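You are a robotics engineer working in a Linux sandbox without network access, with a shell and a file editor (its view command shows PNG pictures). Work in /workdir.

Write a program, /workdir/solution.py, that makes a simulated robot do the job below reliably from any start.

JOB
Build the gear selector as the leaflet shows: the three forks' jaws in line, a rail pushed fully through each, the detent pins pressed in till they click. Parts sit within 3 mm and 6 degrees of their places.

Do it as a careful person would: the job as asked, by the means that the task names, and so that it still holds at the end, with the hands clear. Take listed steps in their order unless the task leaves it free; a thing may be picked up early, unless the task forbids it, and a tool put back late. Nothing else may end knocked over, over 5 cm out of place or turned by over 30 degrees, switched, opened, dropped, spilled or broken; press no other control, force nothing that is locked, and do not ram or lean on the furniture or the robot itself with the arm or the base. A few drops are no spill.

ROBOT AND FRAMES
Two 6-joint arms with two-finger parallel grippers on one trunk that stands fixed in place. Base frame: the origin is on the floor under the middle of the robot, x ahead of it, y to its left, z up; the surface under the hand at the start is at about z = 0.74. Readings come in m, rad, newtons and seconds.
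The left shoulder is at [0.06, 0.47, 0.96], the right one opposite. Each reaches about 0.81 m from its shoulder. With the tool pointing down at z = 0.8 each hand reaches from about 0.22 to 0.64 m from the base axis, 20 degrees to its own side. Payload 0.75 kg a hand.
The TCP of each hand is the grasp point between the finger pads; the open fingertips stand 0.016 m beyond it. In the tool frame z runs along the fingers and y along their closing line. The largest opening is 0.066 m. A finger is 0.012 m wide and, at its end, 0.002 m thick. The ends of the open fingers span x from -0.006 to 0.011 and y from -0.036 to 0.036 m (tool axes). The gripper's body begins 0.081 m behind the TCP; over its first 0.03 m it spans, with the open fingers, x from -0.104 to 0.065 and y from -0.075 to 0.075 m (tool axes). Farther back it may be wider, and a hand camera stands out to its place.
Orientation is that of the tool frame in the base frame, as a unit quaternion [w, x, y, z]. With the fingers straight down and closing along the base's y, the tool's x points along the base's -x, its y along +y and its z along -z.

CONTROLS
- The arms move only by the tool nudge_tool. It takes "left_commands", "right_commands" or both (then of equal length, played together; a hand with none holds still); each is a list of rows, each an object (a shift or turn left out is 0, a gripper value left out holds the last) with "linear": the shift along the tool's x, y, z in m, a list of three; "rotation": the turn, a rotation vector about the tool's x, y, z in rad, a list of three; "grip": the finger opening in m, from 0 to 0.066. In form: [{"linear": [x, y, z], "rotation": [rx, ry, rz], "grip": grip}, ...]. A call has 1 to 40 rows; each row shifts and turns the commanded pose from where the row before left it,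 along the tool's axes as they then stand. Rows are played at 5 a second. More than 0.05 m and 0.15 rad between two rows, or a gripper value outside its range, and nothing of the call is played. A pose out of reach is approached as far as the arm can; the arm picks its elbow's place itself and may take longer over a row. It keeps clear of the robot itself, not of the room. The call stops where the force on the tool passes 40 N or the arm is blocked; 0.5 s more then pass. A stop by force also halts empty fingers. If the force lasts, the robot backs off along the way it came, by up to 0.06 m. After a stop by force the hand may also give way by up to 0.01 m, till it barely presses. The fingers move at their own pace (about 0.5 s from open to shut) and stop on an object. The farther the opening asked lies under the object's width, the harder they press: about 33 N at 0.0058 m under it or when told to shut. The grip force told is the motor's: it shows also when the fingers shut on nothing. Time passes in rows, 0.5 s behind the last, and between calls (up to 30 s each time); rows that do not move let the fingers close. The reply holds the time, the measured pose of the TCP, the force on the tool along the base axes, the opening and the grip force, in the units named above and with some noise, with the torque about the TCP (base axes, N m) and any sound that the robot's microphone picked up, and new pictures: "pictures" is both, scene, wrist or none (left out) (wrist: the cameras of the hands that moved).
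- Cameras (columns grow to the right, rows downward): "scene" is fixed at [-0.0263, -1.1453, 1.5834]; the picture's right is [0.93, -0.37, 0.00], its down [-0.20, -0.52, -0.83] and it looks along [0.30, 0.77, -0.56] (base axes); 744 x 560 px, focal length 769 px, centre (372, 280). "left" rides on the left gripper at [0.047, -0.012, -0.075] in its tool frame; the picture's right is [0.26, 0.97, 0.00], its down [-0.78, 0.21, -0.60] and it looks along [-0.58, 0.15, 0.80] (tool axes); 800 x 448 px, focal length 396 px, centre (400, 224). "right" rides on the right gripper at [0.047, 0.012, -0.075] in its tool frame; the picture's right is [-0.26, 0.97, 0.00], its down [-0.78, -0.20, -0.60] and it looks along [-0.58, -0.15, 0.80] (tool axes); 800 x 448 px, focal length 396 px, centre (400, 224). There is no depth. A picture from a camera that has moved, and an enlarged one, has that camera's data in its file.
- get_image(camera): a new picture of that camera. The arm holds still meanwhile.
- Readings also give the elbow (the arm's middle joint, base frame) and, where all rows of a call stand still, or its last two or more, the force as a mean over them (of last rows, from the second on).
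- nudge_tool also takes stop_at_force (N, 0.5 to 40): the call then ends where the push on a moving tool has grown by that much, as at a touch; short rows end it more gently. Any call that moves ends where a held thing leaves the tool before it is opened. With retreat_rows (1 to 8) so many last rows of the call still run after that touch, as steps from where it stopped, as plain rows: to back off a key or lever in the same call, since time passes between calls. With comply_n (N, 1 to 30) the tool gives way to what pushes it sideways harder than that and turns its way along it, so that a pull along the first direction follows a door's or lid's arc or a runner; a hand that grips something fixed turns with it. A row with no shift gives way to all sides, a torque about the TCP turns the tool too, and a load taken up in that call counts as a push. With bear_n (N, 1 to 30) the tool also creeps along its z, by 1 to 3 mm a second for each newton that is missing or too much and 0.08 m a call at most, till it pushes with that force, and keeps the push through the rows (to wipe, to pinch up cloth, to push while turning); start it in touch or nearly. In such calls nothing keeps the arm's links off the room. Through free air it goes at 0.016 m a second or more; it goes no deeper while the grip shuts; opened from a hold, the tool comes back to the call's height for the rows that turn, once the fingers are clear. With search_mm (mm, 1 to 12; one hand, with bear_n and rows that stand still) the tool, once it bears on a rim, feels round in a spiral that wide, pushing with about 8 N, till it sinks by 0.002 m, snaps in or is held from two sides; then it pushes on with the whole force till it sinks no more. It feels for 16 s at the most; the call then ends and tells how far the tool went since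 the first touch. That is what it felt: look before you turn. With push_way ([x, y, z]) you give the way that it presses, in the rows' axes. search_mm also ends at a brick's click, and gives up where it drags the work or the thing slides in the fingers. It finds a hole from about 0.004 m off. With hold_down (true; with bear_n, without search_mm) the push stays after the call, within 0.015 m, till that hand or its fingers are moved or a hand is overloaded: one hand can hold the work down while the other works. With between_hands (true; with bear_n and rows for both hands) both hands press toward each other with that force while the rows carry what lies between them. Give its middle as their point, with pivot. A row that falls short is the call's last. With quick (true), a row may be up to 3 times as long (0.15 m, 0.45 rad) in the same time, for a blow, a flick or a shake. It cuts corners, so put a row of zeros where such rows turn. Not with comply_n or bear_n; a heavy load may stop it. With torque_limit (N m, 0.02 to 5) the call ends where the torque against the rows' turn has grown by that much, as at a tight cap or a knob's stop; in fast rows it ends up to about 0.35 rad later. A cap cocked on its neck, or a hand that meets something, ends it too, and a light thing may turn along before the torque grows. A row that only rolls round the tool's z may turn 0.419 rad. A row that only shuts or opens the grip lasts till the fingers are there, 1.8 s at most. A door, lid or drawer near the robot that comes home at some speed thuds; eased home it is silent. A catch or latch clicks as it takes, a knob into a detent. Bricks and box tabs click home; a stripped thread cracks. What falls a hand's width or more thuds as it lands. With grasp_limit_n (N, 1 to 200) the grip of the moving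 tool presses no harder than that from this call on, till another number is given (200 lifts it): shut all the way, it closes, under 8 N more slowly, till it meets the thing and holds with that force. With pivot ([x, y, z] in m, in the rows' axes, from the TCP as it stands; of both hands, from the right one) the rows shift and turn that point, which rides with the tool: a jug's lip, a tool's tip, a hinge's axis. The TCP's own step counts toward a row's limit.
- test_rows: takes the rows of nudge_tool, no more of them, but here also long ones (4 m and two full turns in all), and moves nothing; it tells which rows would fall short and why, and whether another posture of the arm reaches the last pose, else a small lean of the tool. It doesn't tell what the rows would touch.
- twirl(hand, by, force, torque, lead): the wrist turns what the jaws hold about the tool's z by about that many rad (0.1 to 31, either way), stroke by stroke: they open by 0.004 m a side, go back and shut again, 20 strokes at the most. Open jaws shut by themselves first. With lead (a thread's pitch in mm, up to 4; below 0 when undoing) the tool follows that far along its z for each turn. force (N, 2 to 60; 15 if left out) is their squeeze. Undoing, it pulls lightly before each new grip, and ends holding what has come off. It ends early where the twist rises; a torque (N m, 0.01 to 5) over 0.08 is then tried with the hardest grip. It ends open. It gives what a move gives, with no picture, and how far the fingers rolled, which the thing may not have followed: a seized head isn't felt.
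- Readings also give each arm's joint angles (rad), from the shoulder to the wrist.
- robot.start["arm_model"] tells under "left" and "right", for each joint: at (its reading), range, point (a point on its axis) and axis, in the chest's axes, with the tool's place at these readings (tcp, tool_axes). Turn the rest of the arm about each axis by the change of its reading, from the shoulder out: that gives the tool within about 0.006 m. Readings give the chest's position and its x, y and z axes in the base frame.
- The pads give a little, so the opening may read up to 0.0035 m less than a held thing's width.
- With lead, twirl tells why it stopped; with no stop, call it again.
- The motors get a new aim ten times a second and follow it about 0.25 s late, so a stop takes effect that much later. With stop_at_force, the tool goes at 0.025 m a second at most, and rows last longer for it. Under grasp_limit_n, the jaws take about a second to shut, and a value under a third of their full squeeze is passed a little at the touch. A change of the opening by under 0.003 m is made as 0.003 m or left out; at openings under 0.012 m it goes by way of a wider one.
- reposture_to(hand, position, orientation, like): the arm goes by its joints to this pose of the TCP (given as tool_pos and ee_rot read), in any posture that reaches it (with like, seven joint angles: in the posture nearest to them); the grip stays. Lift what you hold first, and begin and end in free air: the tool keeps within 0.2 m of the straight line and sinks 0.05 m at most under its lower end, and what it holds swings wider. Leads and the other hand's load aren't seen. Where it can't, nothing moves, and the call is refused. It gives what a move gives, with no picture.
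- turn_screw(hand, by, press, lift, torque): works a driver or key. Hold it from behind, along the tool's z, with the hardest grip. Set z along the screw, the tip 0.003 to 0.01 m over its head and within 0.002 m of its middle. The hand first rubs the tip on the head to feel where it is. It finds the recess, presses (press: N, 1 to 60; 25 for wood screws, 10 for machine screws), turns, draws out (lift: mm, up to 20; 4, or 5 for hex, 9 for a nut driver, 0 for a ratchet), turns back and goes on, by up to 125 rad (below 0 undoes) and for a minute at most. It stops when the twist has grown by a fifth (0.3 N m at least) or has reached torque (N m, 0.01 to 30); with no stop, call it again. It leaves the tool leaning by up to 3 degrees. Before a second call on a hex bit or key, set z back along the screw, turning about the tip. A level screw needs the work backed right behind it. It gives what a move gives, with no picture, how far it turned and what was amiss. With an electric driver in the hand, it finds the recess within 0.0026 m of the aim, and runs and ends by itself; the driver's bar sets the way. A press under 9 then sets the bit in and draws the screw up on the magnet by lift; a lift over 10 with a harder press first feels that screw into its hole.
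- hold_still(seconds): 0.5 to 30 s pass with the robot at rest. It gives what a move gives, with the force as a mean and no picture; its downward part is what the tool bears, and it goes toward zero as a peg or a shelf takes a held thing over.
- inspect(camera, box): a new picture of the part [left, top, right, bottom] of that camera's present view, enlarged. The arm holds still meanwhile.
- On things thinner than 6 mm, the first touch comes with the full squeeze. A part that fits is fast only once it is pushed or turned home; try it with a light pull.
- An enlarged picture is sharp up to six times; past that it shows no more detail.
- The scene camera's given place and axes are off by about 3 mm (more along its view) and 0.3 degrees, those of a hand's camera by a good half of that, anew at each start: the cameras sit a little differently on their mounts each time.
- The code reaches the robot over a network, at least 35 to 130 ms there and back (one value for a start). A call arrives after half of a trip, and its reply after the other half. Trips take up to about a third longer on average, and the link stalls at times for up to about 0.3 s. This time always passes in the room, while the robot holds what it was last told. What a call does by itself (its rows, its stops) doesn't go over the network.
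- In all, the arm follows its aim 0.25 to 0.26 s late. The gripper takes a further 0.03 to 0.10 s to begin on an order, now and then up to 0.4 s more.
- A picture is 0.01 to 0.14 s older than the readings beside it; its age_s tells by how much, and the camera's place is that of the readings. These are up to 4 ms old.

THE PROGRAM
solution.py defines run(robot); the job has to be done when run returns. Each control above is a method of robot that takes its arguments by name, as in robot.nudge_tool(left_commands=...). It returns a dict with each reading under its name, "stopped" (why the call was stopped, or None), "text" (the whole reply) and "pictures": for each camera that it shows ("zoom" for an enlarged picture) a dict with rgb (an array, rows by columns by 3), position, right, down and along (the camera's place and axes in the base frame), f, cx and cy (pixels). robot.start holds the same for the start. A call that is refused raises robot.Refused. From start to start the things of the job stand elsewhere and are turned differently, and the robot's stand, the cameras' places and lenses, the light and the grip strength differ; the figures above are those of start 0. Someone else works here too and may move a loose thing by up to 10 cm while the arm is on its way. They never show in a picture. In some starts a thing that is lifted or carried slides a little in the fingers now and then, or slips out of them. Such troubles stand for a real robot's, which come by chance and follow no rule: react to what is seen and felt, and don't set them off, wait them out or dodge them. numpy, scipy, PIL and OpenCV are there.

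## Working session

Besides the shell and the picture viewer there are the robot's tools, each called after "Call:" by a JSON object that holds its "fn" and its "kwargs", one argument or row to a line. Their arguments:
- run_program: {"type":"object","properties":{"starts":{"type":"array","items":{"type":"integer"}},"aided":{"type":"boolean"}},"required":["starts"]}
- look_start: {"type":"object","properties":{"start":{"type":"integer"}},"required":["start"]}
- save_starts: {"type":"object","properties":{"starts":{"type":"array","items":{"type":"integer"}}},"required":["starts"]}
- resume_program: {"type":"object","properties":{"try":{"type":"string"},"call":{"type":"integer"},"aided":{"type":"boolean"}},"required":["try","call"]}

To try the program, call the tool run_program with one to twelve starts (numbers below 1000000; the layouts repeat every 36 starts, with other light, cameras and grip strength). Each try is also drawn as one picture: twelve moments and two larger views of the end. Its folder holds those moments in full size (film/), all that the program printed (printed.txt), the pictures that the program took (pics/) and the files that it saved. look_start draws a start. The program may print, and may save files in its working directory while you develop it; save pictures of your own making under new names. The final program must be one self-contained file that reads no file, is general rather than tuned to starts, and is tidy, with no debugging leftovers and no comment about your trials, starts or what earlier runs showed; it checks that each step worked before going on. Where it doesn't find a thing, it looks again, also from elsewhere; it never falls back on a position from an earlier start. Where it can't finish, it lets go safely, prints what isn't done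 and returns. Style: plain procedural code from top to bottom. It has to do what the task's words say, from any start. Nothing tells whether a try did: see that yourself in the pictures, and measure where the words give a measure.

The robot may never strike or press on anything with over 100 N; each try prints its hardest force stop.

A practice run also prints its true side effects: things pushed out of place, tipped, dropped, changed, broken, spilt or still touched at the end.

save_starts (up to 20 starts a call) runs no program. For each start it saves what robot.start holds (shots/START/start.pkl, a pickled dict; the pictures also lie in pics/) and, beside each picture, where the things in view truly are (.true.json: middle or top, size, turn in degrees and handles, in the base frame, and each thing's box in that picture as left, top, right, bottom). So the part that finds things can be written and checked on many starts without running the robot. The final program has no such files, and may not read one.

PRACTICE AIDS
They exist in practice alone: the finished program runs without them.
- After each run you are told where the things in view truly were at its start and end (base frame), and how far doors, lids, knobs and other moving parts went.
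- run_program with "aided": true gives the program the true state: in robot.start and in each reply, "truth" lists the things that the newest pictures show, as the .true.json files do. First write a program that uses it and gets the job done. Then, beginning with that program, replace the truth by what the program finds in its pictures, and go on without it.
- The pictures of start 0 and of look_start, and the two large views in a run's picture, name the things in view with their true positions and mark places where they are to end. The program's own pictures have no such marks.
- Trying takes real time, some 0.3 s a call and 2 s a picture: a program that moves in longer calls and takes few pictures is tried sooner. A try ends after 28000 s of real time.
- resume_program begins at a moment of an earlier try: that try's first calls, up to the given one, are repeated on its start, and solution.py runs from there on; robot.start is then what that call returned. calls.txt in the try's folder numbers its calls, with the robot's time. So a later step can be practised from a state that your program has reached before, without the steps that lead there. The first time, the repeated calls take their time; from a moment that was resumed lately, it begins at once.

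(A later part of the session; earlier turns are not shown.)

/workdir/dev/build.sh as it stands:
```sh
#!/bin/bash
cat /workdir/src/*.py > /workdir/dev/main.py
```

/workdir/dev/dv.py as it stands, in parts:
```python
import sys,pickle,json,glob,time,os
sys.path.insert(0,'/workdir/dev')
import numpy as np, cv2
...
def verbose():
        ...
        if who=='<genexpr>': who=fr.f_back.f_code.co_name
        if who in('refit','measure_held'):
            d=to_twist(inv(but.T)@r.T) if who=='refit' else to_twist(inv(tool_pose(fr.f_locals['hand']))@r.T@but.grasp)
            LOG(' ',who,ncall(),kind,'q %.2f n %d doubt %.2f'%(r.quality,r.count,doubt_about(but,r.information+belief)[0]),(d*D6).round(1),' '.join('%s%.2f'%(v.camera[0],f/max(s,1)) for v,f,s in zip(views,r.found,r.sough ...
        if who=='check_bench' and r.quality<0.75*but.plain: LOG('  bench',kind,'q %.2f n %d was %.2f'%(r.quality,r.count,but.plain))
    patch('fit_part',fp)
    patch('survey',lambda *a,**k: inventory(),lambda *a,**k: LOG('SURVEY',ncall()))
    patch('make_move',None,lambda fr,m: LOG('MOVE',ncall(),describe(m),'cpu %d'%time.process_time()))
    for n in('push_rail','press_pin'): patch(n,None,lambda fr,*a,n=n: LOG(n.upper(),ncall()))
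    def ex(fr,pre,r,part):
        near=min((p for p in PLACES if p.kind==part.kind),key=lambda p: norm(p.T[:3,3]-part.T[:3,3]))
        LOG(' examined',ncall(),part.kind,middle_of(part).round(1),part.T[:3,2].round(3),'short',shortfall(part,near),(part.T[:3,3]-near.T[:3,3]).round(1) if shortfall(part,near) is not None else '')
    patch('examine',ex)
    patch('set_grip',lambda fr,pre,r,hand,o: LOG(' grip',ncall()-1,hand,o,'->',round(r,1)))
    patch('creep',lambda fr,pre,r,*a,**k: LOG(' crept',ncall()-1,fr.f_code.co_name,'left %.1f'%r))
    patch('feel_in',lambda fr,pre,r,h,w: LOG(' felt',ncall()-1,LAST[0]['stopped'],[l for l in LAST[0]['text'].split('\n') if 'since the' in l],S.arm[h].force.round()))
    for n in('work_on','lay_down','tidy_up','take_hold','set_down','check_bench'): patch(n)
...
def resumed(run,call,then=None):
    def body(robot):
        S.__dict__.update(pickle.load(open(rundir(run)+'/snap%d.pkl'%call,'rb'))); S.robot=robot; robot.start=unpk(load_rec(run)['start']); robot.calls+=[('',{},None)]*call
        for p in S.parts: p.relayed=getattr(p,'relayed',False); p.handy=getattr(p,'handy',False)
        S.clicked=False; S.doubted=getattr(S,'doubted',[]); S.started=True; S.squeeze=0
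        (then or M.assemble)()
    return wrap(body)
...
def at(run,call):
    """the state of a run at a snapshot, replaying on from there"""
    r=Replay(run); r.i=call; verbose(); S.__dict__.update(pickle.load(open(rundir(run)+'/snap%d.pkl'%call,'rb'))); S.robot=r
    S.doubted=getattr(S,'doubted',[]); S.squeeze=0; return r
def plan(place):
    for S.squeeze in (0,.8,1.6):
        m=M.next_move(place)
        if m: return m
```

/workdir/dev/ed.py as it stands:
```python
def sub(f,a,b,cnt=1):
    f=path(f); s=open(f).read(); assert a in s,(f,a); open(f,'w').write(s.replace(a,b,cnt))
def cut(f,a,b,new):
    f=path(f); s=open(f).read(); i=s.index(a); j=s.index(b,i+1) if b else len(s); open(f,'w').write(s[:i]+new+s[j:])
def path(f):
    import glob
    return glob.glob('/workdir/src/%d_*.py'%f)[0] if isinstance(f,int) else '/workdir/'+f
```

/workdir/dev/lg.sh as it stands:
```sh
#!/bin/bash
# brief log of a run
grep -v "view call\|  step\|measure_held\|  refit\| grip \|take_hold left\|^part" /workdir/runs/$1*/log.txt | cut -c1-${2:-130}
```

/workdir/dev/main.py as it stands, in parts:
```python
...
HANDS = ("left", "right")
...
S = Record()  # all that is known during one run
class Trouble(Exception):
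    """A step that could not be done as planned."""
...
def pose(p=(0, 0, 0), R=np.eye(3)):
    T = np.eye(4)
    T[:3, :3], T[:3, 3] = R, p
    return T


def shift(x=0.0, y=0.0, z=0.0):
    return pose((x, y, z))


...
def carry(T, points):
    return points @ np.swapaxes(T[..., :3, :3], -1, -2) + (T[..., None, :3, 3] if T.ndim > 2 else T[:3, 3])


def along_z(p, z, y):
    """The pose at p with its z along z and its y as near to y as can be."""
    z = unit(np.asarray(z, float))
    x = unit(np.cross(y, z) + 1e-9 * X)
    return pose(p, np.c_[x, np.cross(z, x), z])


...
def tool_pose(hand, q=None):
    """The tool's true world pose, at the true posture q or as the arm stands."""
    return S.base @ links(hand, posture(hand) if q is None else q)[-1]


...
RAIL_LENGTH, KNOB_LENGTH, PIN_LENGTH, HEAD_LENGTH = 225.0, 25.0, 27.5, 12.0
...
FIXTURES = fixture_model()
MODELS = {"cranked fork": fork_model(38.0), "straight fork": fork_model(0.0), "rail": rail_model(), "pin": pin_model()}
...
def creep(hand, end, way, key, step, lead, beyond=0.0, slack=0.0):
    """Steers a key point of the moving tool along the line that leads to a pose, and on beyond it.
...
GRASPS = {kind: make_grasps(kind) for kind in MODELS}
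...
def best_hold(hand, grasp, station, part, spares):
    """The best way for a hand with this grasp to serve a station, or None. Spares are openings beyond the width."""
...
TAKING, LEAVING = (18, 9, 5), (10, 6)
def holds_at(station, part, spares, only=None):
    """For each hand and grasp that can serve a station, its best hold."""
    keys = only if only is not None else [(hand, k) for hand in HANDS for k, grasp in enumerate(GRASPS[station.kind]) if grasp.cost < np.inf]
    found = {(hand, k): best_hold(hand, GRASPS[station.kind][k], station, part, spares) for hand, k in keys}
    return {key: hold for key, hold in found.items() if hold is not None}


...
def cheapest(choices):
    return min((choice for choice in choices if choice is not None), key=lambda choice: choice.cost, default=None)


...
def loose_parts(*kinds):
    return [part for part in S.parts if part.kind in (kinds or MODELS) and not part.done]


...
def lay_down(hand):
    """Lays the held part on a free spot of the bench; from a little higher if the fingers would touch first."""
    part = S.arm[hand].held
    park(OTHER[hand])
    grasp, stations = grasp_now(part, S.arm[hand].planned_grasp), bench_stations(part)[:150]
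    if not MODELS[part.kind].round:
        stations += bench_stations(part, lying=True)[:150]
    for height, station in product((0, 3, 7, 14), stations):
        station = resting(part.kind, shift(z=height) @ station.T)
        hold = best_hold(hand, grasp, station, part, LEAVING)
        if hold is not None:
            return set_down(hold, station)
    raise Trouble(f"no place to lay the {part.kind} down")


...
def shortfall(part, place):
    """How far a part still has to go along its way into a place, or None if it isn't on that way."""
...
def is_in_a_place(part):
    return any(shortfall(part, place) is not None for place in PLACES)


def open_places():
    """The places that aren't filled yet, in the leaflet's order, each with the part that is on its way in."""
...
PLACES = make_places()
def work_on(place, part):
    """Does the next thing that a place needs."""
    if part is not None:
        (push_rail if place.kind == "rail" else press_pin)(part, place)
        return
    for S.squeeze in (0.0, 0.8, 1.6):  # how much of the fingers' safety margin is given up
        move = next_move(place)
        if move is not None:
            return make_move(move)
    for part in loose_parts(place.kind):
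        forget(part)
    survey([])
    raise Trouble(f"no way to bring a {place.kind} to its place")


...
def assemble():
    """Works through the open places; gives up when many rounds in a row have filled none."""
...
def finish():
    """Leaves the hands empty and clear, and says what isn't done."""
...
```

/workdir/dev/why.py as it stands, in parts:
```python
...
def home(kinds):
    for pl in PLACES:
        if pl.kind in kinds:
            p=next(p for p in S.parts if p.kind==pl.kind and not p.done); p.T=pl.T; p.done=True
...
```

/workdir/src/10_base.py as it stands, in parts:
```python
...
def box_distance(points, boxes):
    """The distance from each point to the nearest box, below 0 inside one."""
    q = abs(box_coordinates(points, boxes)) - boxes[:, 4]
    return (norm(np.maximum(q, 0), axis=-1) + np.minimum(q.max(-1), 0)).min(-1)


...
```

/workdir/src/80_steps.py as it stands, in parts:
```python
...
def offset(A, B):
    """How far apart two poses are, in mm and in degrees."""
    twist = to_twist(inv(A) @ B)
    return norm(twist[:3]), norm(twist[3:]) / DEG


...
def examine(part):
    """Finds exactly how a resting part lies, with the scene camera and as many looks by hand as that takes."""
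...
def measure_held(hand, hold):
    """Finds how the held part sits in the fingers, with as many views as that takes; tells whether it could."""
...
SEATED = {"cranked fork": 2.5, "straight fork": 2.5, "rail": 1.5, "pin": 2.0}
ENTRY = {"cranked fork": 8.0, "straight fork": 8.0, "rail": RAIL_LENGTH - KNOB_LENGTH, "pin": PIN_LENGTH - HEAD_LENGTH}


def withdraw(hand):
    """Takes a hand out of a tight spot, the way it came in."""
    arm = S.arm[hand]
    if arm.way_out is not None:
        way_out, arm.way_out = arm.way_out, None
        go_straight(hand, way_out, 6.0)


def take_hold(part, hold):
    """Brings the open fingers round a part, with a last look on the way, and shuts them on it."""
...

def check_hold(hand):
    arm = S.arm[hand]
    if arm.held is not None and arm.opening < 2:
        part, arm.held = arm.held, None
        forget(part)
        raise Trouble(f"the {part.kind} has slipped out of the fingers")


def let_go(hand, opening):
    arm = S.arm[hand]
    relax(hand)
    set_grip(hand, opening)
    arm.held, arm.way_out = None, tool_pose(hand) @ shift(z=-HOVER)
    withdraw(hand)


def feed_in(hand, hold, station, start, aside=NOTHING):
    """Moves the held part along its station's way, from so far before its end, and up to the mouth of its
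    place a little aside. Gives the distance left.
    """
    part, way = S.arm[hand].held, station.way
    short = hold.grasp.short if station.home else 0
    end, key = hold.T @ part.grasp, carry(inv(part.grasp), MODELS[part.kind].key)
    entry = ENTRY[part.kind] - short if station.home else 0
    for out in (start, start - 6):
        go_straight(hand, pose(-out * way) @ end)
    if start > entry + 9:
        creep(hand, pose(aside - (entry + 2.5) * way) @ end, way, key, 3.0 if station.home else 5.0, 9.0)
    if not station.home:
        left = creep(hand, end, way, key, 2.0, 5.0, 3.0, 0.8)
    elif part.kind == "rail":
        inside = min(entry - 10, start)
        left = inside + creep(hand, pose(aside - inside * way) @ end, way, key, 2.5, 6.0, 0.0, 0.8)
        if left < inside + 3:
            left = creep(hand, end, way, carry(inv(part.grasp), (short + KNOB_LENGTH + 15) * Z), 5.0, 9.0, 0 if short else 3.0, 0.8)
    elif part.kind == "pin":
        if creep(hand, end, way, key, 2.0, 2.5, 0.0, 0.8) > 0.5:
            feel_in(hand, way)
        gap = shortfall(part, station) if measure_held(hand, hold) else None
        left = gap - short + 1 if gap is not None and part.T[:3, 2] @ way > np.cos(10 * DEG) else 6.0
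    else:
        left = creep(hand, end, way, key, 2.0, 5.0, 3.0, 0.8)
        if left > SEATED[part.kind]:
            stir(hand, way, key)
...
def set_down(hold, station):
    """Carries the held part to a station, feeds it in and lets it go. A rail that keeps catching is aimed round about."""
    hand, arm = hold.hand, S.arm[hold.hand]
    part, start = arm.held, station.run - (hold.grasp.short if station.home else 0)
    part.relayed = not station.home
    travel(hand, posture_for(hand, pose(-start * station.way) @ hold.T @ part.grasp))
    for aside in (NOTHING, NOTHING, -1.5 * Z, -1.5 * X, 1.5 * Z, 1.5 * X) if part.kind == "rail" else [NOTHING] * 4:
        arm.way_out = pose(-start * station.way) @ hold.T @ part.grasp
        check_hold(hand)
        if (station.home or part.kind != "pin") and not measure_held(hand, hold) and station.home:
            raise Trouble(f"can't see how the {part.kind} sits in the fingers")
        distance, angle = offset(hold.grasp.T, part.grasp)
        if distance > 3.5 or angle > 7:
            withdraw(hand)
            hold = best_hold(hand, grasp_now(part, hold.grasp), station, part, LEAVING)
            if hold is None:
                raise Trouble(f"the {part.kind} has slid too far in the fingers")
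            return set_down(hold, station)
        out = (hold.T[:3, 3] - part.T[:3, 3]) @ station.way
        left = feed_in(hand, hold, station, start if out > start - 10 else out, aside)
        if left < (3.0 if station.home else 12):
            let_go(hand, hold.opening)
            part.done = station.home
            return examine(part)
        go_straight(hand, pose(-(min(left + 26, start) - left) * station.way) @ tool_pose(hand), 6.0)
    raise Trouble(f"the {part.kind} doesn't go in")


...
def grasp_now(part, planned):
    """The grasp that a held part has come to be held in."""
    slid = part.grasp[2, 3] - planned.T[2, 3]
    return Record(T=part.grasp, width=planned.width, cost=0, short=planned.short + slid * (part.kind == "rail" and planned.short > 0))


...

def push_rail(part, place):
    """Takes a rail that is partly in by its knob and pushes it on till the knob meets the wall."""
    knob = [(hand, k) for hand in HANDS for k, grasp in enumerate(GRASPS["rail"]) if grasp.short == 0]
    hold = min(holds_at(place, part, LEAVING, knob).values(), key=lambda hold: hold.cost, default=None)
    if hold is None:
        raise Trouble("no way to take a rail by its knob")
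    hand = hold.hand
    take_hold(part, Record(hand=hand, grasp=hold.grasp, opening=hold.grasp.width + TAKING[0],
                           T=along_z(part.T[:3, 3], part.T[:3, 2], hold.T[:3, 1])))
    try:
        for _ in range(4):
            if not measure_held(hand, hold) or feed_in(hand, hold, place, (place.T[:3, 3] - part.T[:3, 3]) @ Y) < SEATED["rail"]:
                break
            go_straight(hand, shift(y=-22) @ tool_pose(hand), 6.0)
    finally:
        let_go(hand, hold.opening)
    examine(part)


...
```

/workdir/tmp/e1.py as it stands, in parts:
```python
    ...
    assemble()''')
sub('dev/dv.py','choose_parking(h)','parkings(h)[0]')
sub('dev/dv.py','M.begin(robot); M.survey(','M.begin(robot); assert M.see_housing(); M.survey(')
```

```bash
cd /workdir; export OMP_NUM_THREADS=1 OPENBLAS_NUM_THREADS=1; python3 - <<'E'
import sys; sys.path.insert(0,'/workdir/dev')
from ed import *
sub(80,'''    end, key = hold.T @ part.grasp, carry(inv(part.grasp), MODELS[part.kind].key)
''','''    end, key = hold.T @ part.grasp, carry(inv(part.grasp), MODELS[part.kind].key)
    end = shift(z=BORE_PLAY * (station.home and part.kind == "rail")) @ end
''')
sub(80,'''            left = creep(hand, end, way, carry(inv(part.grasp), (short + KNOB_LENGTH + 15) * Z), 5.0, 9.0, 0 if short else 3.0, 0.8)
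''','''            in_wall = carry(inv(part.grasp), (short + KNOB_LENGTH + 15) * Z)
            left = creep(hand, pose(aside / 2) @ end, way, in_wall, 5.0, 9.0, *((0.0, 0.5) if short else (3.0, 0.8)))
''')
sub(80,'''PIN_LENGTH - HEAD_LENGTH}
''','''PIN_LENGTH - HEAD_LENGTH}
BORE_PLAY = 0.6  # a rail runs freely so much higher than it rests
''')
cut(80,'''        arm.way_out = pose(-start * station.way) @ hold.T @ part.grasp
        check_hold(hand)''','''    raise Trouble(f"the {part.kind} doesn't go in")''','''        check_hold(hand)
        if (station.home or part.kind != "pin") and not measure_held(hand, hold) and station.home:
            raise Trouble(f"can't see how the {part.kind} sits in the fingers")
        distance, angle = offset(hold.grasp.T, part.grasp)
        if distance > 3.5 or angle > 7:
            hold = best_hold(hand, grasp_now(part, hold.grasp), station, part, LEAVING)
            if hold is None:
                raise Trouble(f"the {part.kind} has slid too far in the fingers")
            return set_down(hold, station)
        arm.way_out = pose(-start * station.way) @ hold.T @ part.grasp
        if feed_in(hand, hold, station, start, aside) < (3.0 if station.home else 12):
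            let_go(hand, hold.opening)
            part.done = station.home
            return examine(part)
        withdraw(hand)
''')
cut(80,'def push_rail(','    try:\n        for _ in range(4):','''def take_knob(part, place):
    """Takes a rail that is in its bore by the knob, and gives the hold that it would have at home."""
    knob = [(hand, k) for hand in HANDS for k, grasp in enumerate(GRASPS["rail"]) if grasp.short == 0]
    hold = cheapest(holds_at(place, part, LEAVING, knob).values())
    if hold is None:
        raise Trouble("no way to take a rail by its knob")
    take_hold(part, Record(hand=hold.hand, grasp=hold.grasp, opening=hold.grasp.width + TAKING[0],
                           T=along_z(part.T[:3, 3], part.T[:3, 2], hold.T[:3, 1])))
    return hold


def draw_rail(part, place):
    """Pulls a rail out of its bore by the shaft or, if too little of that shows, half way by the knob."""
    short, way = shortfall(part, place), part.T[:3, 2]
    station = Record(kind="rail", T=part.T, way=way, run=place.run - short, home=False)
    shaft = [(hand, k) for hand in HANDS for k, grasp in enumerate(GRASPS["rail"]) if 60 < grasp.short < short + 3]
    hold = min(holds_at(station, part, TAKING, shaft).values(), key=lambda hold: hold.cost + hold.grasp.cost, default=None)
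    for other in loose_parts():
        other.exact = False
    if hold is not None:
        take_hold(part, hold)
        creep(hold.hand, pose(-station.run * way) @ tool_pose(hold.hand), -way, 16 * Z, 6.0, 9.0, 0.0, 0.8)
        if is_in_a_place(part):
            let_go(hold.hand, hold.opening)
        S.arm[hold.hand].way_out = None
    else:
        hold = take_knob(part, place)
        creep(hold.hand, pose((short - 95) * way) @ tool_pose(hold.hand), -way, 16 * Z, 6.0, 9.0, 0.0, 0.8)
        let_go(hold.hand, hold.opening)
    part.exact = False


def push_rail(part, place):
    """Takes a rail that is partly in by its knob and pushes it on till the knob meets the wall."""
    hold = take_knob(part, place)
    hand = hold.hand
''')
sub(90,'''        return
    for S.squeeze in''','''        return
    for rail, bore in product(S.parts, PLACES) if "fork" in place.kind else ():
        if (rail.kind == "rail" and bore.T[0, 3] == place.T[0, 3] and shortfall(rail, bore) is not None
                and carry(rail.T, RAIL_LENGTH * Z)[1] > place.T[1, 3] - 20):
            return draw_rail(rail, bore)
    for S.squeeze in''')
sub(90,'"""Does the next thing that a place needs."""','"""Does the next thing that a place needs. A rail that lies across a fork\'s empty pocket has to come out first."""')
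sub('dev/dv.py',"for n in('push_rail','press_pin')","for n in('push_rail','press_pin','draw_rail')")
E
bash dev/build.sh; sed -n '/^def set_down/,/^def lay_down/p' src/80_steps.py; cat > solution.py <<'E'
import os; os.environ['OMP_NUM_THREADS']=os.environ['OPENBLAS_NUM_THREADS']='1'
import sys; sys.path.insert(0,'/workdir/dev'); import dv
run=dv.resumed('038_start150',1205,lambda:(dv.M.assemble(),dv.M.finish()))
E
cd dev; python3 - <<'E'
from dv import *
r=at('038_start150',1205); r.stop=1205
try: M.work_on(*open_places()[0])
except End as e: print('end',e.args)
E
```

```text
def set_down(hold, station):
    """Carries the held part to a station, feeds it in and lets it go. A rail that keeps catching is aimed round about."""
    hand, arm = hold.hand, S.arm[hold.hand]
    part, start = arm.held, station.run - (hold.grasp.short if station.home else 0)
    part.relayed = not station.home
    travel(hand, posture_for(hand, pose(-start * station.way) @ hold.T @ part.grasp))
    for aside in (NOTHING, NOTHING, -1.5 * Z, -1.5 * X, 1.5 * Z, 1.5 * X) if part.kind == "rail" else [NOTHING] * 4:
        check_hold(hand)
        if (station.home or part.kind != "pin") and not measure_held(hand, hold) and station.home:
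            raise Trouble(f"can't see how the {part.kind} sits in the fingers")
        distance, angle = offset(hold.grasp.T, part.grasp)
        if distance > 3.5 or angle > 7:
            hold = best_hold(hand, grasp_now(part, hold.grasp), station, part, LEAVING)
            if hold is None:
                raise Trouble(f"the {part.kind} has slid too far in the fingers")
            return set_down(hold, station)
        arm.way_out = pose(-start * station.way) @ hold.T @ part.grasp
        if feed_in(hand, hold, station, start, aside) < (3.0 if station.home else 12):
            let_go(hand, hold.opening)
            part.done = station.home
            return examine(part)
        withdraw(hand)
    raise Trouble(f"the {part.kind} doesn't go in")


def lay_down(hand):
DRAW_RAIL 1205
end (1205, 'nudge_tool')
```

Call:
{"fn": "resume_program", "kwargs": {
  "try": "038_start150",
  "call": 1205
}}

```text
start 150: the program ran to its end; ended at 2250 s after 38 calls; force stops 0; side effects: sl rail1 is still touched; picture: runs/039_start150/film.png
truly, at the start (base frame, m): cranked fork middle [0.505, 0.225, 0.799], turned 0.0 degrees; straight fork middle [0.71, 0.215, 0.795], turned 162.0 degrees; cranked fork middle [0.565, 0.225, 0.799], turned 0.0 degrees; shift rail middle [0.508, -0.281, 0.762], turned -90.0 degrees; shift rail middle [0.55, -0.281, 0.762], turned -90.0 degrees; shift rail middle [0.402, -0.292, 0.747], turned 116.0 degrees; detent pin middle [0.282, 0.236, 0.749], turned 143.0 degrees; detent pin middle [0.424, 0.311, 0.749], turned -65.0 degrees; detent pin middle [0.316, -0.083, 0.748], turned 171.0 degrees
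truly, at the end (base frame, m): cranked fork middle [0.427, -0.072, 0.815], turned 90.0 degrees; straight fork middle [0.42, -0.03, 0.815], turned 90.0 degrees; cranked fork middle [0.444, 0.031, 0.794], turned -94.0 degrees; shift rail middle [0.42, -0.023, 0.78], turned -90.0 degrees; shift rail middle [0.383, -0.161, 0.782], turned -89.0 degrees; shift rail middle [0.458, -0.023, 0.78], turned -90.0 degrees; detent pin middle [0.282, 0.236, 0.749], turned 143.0 degrees; detent pin middle [0.424, 0.311, 0.749], turned -65.0 degrees; detent pin middle [0.316, -0.083, 0.748], turned 171.0 degrees; leaflet middle [0.75, -0.089, 0.873], turned -98.0 degrees
Trouble: no free way for the right arm
Trouble: no free way for the right arm
Trouble: no free way for the right arm
Trouble: no free way for the right arm
Trouble: no free way for the right arm
Trouble: no free way for the right arm
Trouble: no free way for the right arm
Trouble: no free way for the right arm
Trouble: no free way for the right arm
Trouble: no free way for the right arm
Trouble: no free way for the right arm
Trouble: no free way for the right arm
Trouble: no free way for the right arm
Trouble: no free way for the right arm
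Trouble: no free way for the right arm
Trouble: no free way for the right arm
Not done: the near lane's cranked fork, the near lane's rail, the far lane's pin, the middle lane's pin, the near lane's pin
```

```bash
cd /workdir; grep -v "view call" runs/039_start150/log.txt | cut -c1-140 | head -50
```

```text
DRAW_RAIL 1211
  refit 1216 rail q 0.61 n 81 doubt 1.95 [ 1.   0.5  0.2 -0.  -0.3  0. ] r0.61
    step 1217 behind 0.0 left 31.9 side [0.2 1.3 0.2] rot [ 8. -3. -1.] F [-2. -3.  2.] 
    step 1218 behind 0.0 left 28.2 side [ 0.7 -0.7  0.7] rot [ 1. -3. -3.] F [-2. -3.  2.] 
    step 1219 behind 0.0 left 24.4 side [0.  0.4 0. ] rot [-3. -3.  0.] F [-2. -3.  3.] 
    step 1220 behind 0.0 left 19.8 side [-0.2  0.2 -0.2] rot [-5. -3.  2.] F [-3. -4.  3.] 
    step 1221 behind 0.0 left 16.1 side [ 0.3 -0.3  0.3] rot [-4. -3.  3.] F [-2. -4.  2.] 
    step 1222 behind 0.0 left 12.2 side [-0.2  0.6 -0.2] rot [-3. -3.  3.] F [-3. -4.  3.] 
    step 1223 behind 0.0 left 8.2 side [-0.  -0.2 -0. ] rot [-4. -1.  2.] F [-3. -4.  3.] 
    step 1224 behind 0.0 left 4.2 side [-0.   0.2 -0. ] rot [-4. -3.  3.] F [-3. -4.  4.] 
    step 1225 behind 0.0 left -0.1 side [-0.1 -0.2 -0.1] rot [-4. -2.  4.] F [-2. -3.  4.] 
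 crept 1225 take_hold left -0.1
 grip 1226 right 0 -> 11.4
    play taken up
    step 1228 behind 0.0 left 155.3 side [0.1 0.  0. ] rot [5. 2. 6.] F [ 1.  6. -6.] 
    step 1229 behind 4.3 left 148.6 side [0.2 0.  0.1] rot [2. 2. 6.] F [ 1.  7. -5.] 
    step 1230 behind 0.2 left 143.1 side [0.3 0.  0.1] rot [4. 2. 7.] F [ 2.  7. -6.] 
    step 1231 behind 0.0 left 137.7 side [ 0.3  0.  -0.1] rot [5. 2. 8.] F [ 3.  8. -7.] 
    step 1232 behind 0.0 left 131.2 side [0.3 0.  0.1] rot [2. 2. 4.] F [ 2.  6. -5.] 
    step 1233 behind 0.0 left 125.1 side [ 0.5  0.  -0.1] rot [3. 1. 2.] F [ 3.  6. -6.] 
    step 1234 behind 0.0 left 118.9 side [ 0.5  0.  -0.1] rot [3. 2. 3.] F [ 1.  5. -6.] 
    step 1235 behind 0.0 left 114.0 side [ 0.3  0.  -0. ] rot [5. 4. 8.] F [ 4.  8. -8.] 
    step 1236 behind 0.0 left 108.9 side [ 0.3  0.  -0.1] rot [1. 2. 5.] F [ 2.  4. -6.] 
    step 1237 behind 0.0 left 106.5 side [-0.3  0.   1.1] rot [ 3. -2. 13.] F [ 1.  6. -6.] 
    step 1238 behind 2.3 left 99.9 side [-0.3  0.   0.8] rot [4. 1. 1.] F [ 1.  7. -6.] 
    step 1239 behind 0.0 left 90.9 side [0.1 0.  0.6] rot [ 0.  2. -4.] F [ 1.  7. -7.] 
    step 1240 behind 0.0 left 86.6 side [0.1 0.  0.9] rot [ 1.  1. -1.] F [ 1.  9. -9.] 
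    step 1241 behind 0.0 left 86.7 side [-0.9  0.   2.1] rot [ 7.  1. 12.] F [  2.  13. -10.] 
    step 1242 behind 6.2 left 86.4 side [-1.6  0.   2.7] rot [15. -0. 25.] F [  3.  17. -12.] 
 crept 1242 draw_rail left 86.4
TROUBLE in set_down 1243 no free way for the right arm
TROUBLE in set_down 1243 no free way for the right arm
TROUBLE in set_down 1243 no free way for the right arm
TROUBLE in set_down 1243 no free way for the right arm
TROUBLE in set_down 1243 no free way for the right arm
TROUBLE in set_down 1243 no free way for the right arm
TROUBLE in set_down 1243 no free way for the right arm
TROUBLE in set_down 1243 no free way for the right arm
TROUBLE in set_down 1243 no free way for the right arm
TROUBLE in set_down 1243 no free way for the right arm
TROUBLE in set_down 1243 no free way for the right arm
TROUBLE in set_down 1243 no free way for the right arm
TROUBLE in set_down 1243 no free way for the right arm
TROUBLE in set_down 1243 no free way for the right arm
TROUBLE in set_down 1243 no free way for the right arm
TROUBLE in set_down 1243 no free way for the right arm
TROUBLE in set_down 1243 no free way for the right arm
TROUBLE in set_down 1243 no free way for the right arm
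TROUBLE in set_down 1243 no free way for the right arm
```

```bash
cd /workdir; export OMP_NUM_THREADS=1 OPENBLAS_NUM_THREADS=1; python3 - <<'E'
import sys; sys.path.insert(0,'/workdir/dev')
from ed import *
cut(80,'def draw_rail(','def push_rail(','''def draw_rail(part, place):
    """Pulls a rail out of its bore by the shaft or, if too little of that shows, half way by the knob."""
    short = shortfall(part, place)
    station = Record(kind="rail", T=part.T, way=Y, run=place.run - short, home=False)
    shaft = [(hand, k) for hand in HANDS for k, grasp in enumerate(GRASPS["rail"]) if 60 < grasp.short < short + 3]
    hold = min(holds_at(station, part, TAKING, shaft).values(), key=lambda hold: hold.cost + hold.grasp.cost, default=None)
    if hold is None:
        hold, out = take_knob(part, place), 95.0
    else:
        take_hold(part, hold)
        out = place.run
    end = along_z(place.T[:3, 3] - out * Y + BORE_PLAY * Z, Y, part.T[:3, 1]) @ part.grasp
    creep(hold.hand, end, -Y, 16 * Z, 5.0, 9.0, 0.0, 0.8)
    S.arm[hold.hand].way_out = None
    for other in loose_parts() + [part]:
        other.exact = False


''')
sub(80,'''    """Lays the held part on a free spot of the bench; from a little higher if the fingers would touch first."""
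    part = S.arm[hand].held
''','''    """Lays the held part on a free spot of the bench, from a little higher if the fingers would touch first.
    A part that is still inside a fixture is let go there.
    """
    part = S.arm[hand].held
    if box_distance(carry(part.T, MODELS[part.kind].edges[:, 0]), FIXTURES.boxes).min() < -2:
        part.exact = False
        return let_go(hand, S.arm[hand].planned_grasp.width + min(LEAVING))
''')
E
bash dev/build.sh; sed -n '/^def along_z/,/^def /p' src/10_base.py;  cd dev; python3 - <<'E'
from dv import *
r=at('038_start150',1205); r.stop=1205
try: M.work_on(*open_places()[0])
except End as e: print('end',e.args)
E
```

```text
def along_z(p, z, y):
    """The pose at p with its z along z and its y as near to y as can be."""
    z = unit(np.asarray(z, float))
    x = unit(np.cross(y, z) + 1e-9 * X)
    return pose(p, np.c_[x, np.cross(z, x), z])


def box(x0, x1, y0, y1, z0, z1):
DRAW_RAIL 1205
end (1205, 'nudge_tool')
```

Call:
{"fn": "resume_program", "kwargs": {
  "try": "038_start150",
  "call": 1205
}}

```text
start 150: the program ran to its end; ended at 3466 s after 795 calls; force stops 0; side effects: none; picture: runs/040_start150/film.png
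truly, at the start (base frame, m): cranked fork middle [0.505, 0.225, 0.799], turned 0.0 degrees; straight fork middle [0.71, 0.215, 0.795], turned 162.0 degrees; cranked fork middle [0.565, 0.225, 0.799], turned 0.0 degrees; shift rail middle [0.508, -0.281, 0.762], turned -90.0 degrees; shift rail middle [0.55, -0.281, 0.762], turned -90.0 degrees; shift rail middle [0.402, -0.292, 0.747], turned 116.0 degrees; detent pin middle [0.282, 0.236, 0.749], turned 143.0 degrees; detent pin middle [0.424, 0.311, 0.749], turned -65.0 degrees; detent pin middle [0.316, -0.083, 0.748], turned 171.0 degrees
truly, at the end (base frame, m): cranked fork middle [0.427, -0.072, 0.815], turned 90.0 degrees; straight fork middle [0.42, -0.03, 0.815], turned 90.0 degrees; cranked fork middle [0.413, 0.012, 0.815], turned -90.0 degrees; shift rail middle [0.42, -0.023, 0.78], turned -90.0 degrees; shift rail middle [0.382, -0.023, 0.78], turned -90.0 degrees; shift rail middle [0.458, -0.023, 0.78], turned -90.0 degrees; detent pin middle [0.42, 0.06, 0.798], turned 91.0 degrees; detent pin middle [0.458, 0.06, 0.799], turned 78.0 degrees; detent pin middle [0.382, 0.06, 0.798], turned -50.0 degrees
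The gear selector is built.
```

```bash
cd /workdir; bash dev/lg.sh 040_start150 130 | grep -v "lean\|play taken" | head -40; awk '/^MOVE.* rai /,/examined/' runs/040_start150/log.txt | grep "step" | tail -32 | cut -c1-110; cat > solution.py <<'E'
import os; os.environ['OMP_NUM_THREADS']=os.environ['OPENBLAS_NUM_THREADS']='1'
import sys; sys.path.insert(0,'/workdir/dev'); import dv
run=dv.resumed('038_start151',1427,lambda:(dv.M.assemble(),dv.M.finish()))
E
```

```text
DRAW_RAIL 1211
 crept 1263 draw_rail left 0.1
 crept 1285 feed_in left -0.1
 crept 1289 feed_in left 2.1
 examined 1304 rail [-147.7   -5.5    8.4] [ 0.18  0.98 -0.01] short None 
 examined 1322 pin [-104.8  -77.2    9.5] [ 0.34  0.9  -0.27] short None 
 examined 1330 pin [-135.1  243.1    9.8] [-0.79  0.61  0.01] short None 
 examined 1338 pin [  2.5 324.4   9.4] [ 0.41 -0.91 -0.01] short None 
 examined 1350 cranked fork [23.  44.7 57.7] [0.68 0.56 0.47] short None 
MOVE 1350 cra l c4.2(1.4+2.0) w12 tilt 52/29 z99 cpu 17
 crept 1386 feed_in left 0.3
 crept 1396 feed_in left 0.2
 examined 1409 cranked fork [-11.2  21.3  78.4] [0.01 0.   1.  ] short 0.6636737906623686 [-0.3 -0.8  0.7]
MOVE 1416 rai r c1.4(0.5+0.9) w12 tilt 15/14 z69 cpu 26
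 crept 1460 feed_in left -0.5
 crept 1466 feed_in left 0.1
 crept 1492 feed_in left 0.1
 examined 1507 rail [-37.9 -82.2  40.5] [-0.  1. -0.] short 67.89738542738424 [  0.5 -67.9   0.5]
PUSH_RAIL 1514
 crept 1552 feed_in left -5.3
 crept 1566 feed_in left -0.1
 examined 1585 rail [-38.1 -13.7  40.2] [-0.  1.  0.] short -0.5643796998965627 [0.2 0.6 0. ]
MOVE 1592 pin l c3.0(0.8+2.2) w18 tilt 44/45 z4 cpu 50
 crept 1632 feed_in left -0.8
 crept 1637 feed_in left 3.8
 felt 1638 stopped in row 3 (left hand): it sank and bears again, or is held from two sides; the commanded pose is now the measure
 examined 1676 pin [38.1 69.8 66.6] [ 0.01  0.01 -1.  ] short 4.6301534686729156 [-0.  -0.3  4.6]
PRESS_PIN 1683
 crept 1701 press_pin left 0.2
 crept 1712 press_pin left -0.3
  SOUND 1718 heard: snap
 examined 1734 pin [37.9 70.1 63.1] [ 0.02 -0.02 -1.  ] short 1.111522302365202 [-0.3  0.3  1.1]
MOVE 1741 pin l c3.5(0.6+2.9) w18 tilt 35/54 z4 cpu 75
 crept 1775 feed_in left -0.4
 crept 1780 feed_in left 3.9
 felt 1781 stopped in row 3 (left hand): it sank and bears again, or is held from two sides; the commanded pose is now the measure
 examined 1817 pin [-0.1 70.2 65.9] [ 0.01 -0.01 -1.  ] short 3.9284754734154745 [-0.2  0.3  3.9]
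PRESS_PIN 1824
 crept 1835 press_pin left -1.0
 crept 1840 press_pin left -0.5
    step 1461 behind 0.0 left 10.1 side [0.9 0.  0.1] rot [-7. -6. -1.] F [-5. -2. -0.] 
    step 1462 behind 0.0 left 7.5 side [0.9 0.  0.3] rot [-7. -6. -1.] F [-6. -2. -0.] 
    step 1463 behind 0.0 left 5.4 side [-0.   0.  -0.7] rot [-8. -4. -0.] F [-5. -2.  1.] 
    step 1464 behind 0.0 left 2.4 side [ 0.1  0.  -0.9] rot [-8. -4.  0.] F [-5. -2. -1.] 
    step 1465 behind 0.0 left 0.5 side [ 0.1  0.  -1.4] rot [-9. -5.  3.] F [-4. -2.  0.] 
    step 1466 behind 0.0 left 0.1 side [ 0.2  0.  -1.5] rot [-10.  -5.   2.] F [-4. -3. -1.] 
    step 1467 behind 0.0 left 118.7 side [ 0.3  0.  -0.7] rot [-4.  0. -2.] F [-6. -3. -0.] 
    step 1468 behind 0.0 left 113.5 side [0.6 0.  0.2] rot [-2. -2. -2.] F [-6. -3. -2.] 
    step 1469 behind 0.0 left 108.5 side [ 0.2  0.  -0.2] rot [-3.  1. -7.] F [-5. -4.  0.] 
    step 1470 behind 0.0 left 104.0 side [ 0.1  0.  -0.5] rot [-3.  1. -6.] F [-5. -2. -0.] 
    step 1471 behind 0.0 left 99.6 side [ 0.6  0.  -0.2] rot [-5. -3. -5.] F [-5. -4.  0.] 
    step 1472 behind 0.0 left 94.3 side [ 0.3  0.  -0.8] rot [-5. -2. -5.] F [-5. -3. -0.] 
    step 1473 behind 0.0 left 88.4 side [ 0.6  0.  -0.7] rot [-7. -4. -3.] F [-5. -3. -0.] 
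    step 1474 behind 0.0 left 84.6 side [ 0.8  0.  -0.8] rot [-3.  0.  1.] F [-6. -3.  0.] 
    step 1475 behind 0.0 left 79.1 side [ 0.5  0.  -0.5] rot [-1.  1. -3.] F [-5. -5. -0.] 
    step 1476 behind 0.0 left 74.3 side [ 0.8  0.  -0.8] rot [-2. -0. -0.] F [-6. -4. -1.] 
    step 1477 behind 0.0 left 68.8 side [ 0.5  0.  -0.7] rot [-2. -1. -0.] F [-5. -4.  0.] 
    step 1478 behind 0.0 left 65.0 side [ 0.7  0.  -0.8] rot [-2. -1. -0.] F [-6. -4.  1.] 
    step 1479 behind 0.0 left 60.5 side [ 0.5  0.  -0.3] rot [-4. -2. -3.] F [-5. -4. -0.] 
    step 1480 behind 0.0 left 56.0 side [ 0.4  0.  -0.7] rot [-5. -2. -4.] F [-5. -3.  0.] 
    step 1481 behind 0.0 left 51.8 side [ 0.4  0.  -0.1] rot [-6. -2. -4.] F [-5. -5. -1.] 
    step 1482 behind 0.0 left 46.8 side [ 0.3  0.  -0.1] rot [-7. -3. -5.] F [-5. -3. -1.] 
    step 1483 behind 0.0 left 40.8 side [-0.1  0.  -0.4] rot [-4.  1.  1.] F [-5. -3.  0.] 
    step 1484 behind 0.0 left 36.9 side [ 0.6  0.  -0.3] rot [-3.  1.  3.] F [-6. -4. -0.] 
    step 1485 behind 0.0 left 31.5 side [ 0.2  0.  -0.7] rot [-2.  2.  2.] F [-5. -4.  1.] 
    step 1486 behind 0.0 left 26.3 side [ 0.3  0.  -0.5] rot [-4.  1.  4.] F [-5. -4.  0.] 
    step 1487 behind 0.0 left 22.2 side [ 0.2  0.  -0.7] rot [-4.  1.  1.] F [-6. -4.  1.] 
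    step 1488 behind 0.0 left 17.3 side [ 0.2  0.  -1.1] rot [-6. -1.  4.] F [-7. -7.  2.] 
    step 1489 behind 0.0 left 12.3 side [ 0.3  0.  -0.9] rot [-7. -0.  1.] F [-7. -5.  1.] 
    step 1490 behind 0.0 left 7.8 side [ 0.1  0.  -0.8] rot [-7.  0.  2.] F [-7. -7.  2.] 
    step 1491 behind 0.0 left 1.6 side [ 0.1  0.  -0.6] rot [-8. -1.  3.] F [-9. -6.  2.] 
    step 1492 behind 0.0 left 0.1 side [ 0.1  0.  -0.6] rot [-9. -1.  1.] F [-6. -6.  1.] 
```

Call:
{"fn": "resume_program", "kwargs": {
  "try": "038_start151",
  "call": 1427
}}

```text
start 151: the program ran to its end; ended at 2739 s after 189 calls; force stops 0; side effects: none; picture: runs/041_start151/film.png
truly, at the start (base frame, m): cranked fork middle [0.505, 0.176, 0.799], turned 0.0 degrees; straight fork middle [0.274, -0.042, 0.795], turned 179.0 degrees; cranked fork middle [0.565, 0.176, 0.799], turned 0.0 degrees; shift rail middle [0.456, -0.293, 0.747], turned 72.0 degrees; shift rail middle [0.55, -0.33, 0.762], turned -90.0 degrees; shift rail middle [0.592, -0.33, 0.762], turned -90.0 degrees; detent pin middle [0.6, 0.058, 0.749], turned -175.0 degrees; detent pin middle [0.384, 0.273, 0.749], turned 105.0 degrees; detent pin middle [0.559, 0.269, 0.749], turned 118.0 degrees
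truly, at the end (base frame, m): cranked fork middle [0.412, -0.037, 0.815], turned -90.0 degrees; straight fork middle [0.42, -0.079, 0.815], turned -90.0 degrees; cranked fork middle [0.427, -0.121, 0.815], turned 90.0 degrees; shift rail middle [0.382, -0.073, 0.78], turned -90.0 degrees; shift rail middle [0.458, -0.073, 0.78], turned -90.0 degrees; shift rail middle [0.42, -0.073, 0.78], turned -90.0 degrees; detent pin middle [0.382, 0.01, 0.798], turned -177.0 degrees; detent pin middle [0.458, 0.01, 0.799], turned 169.0 degrees; detent pin middle [0.42, 0.01, 0.798], turned 119.0 degrees
The gear selector is built.
```

```bash
cd /workdir; cat solution.py; ls runs | tail -20; wc -l src/*.py; free -m; nproc
```

```text
import os; os.environ['OMP_NUM_THREADS']=os.environ['OPENBLAS_NUM_THREADS']='1'
import sys; sys.path.insert(0,'/workdir/dev'); import dv
run=dv.resumed('038_start151',1427,lambda:(dv.M.assemble(),dv.M.finish()))
034_start170
034_start173
034_start179
035_start179
036_start179
037_start143
038_start149
038_start150
038_start151
038_start152
038_start157
038_start158
038_start160
038_start165
038_start166
038_start174
038_start175
039_start150
040_start150
041_start151
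   176 src/10_base.py
   207 src/20_models.py
   257 src/30_vision.py
   257 src/40_motion.py
   206 src/50_paths.py
   278 src/60_find.py
   333 src/70_plan.py
   340 src/80_steps.py
   214 src/90_run.py
  2268 total
               total        used        free      shared  buff/cache   available
Mem:            3984         423        2848          13        1008        3560
Swap:              0           0           0
2
```

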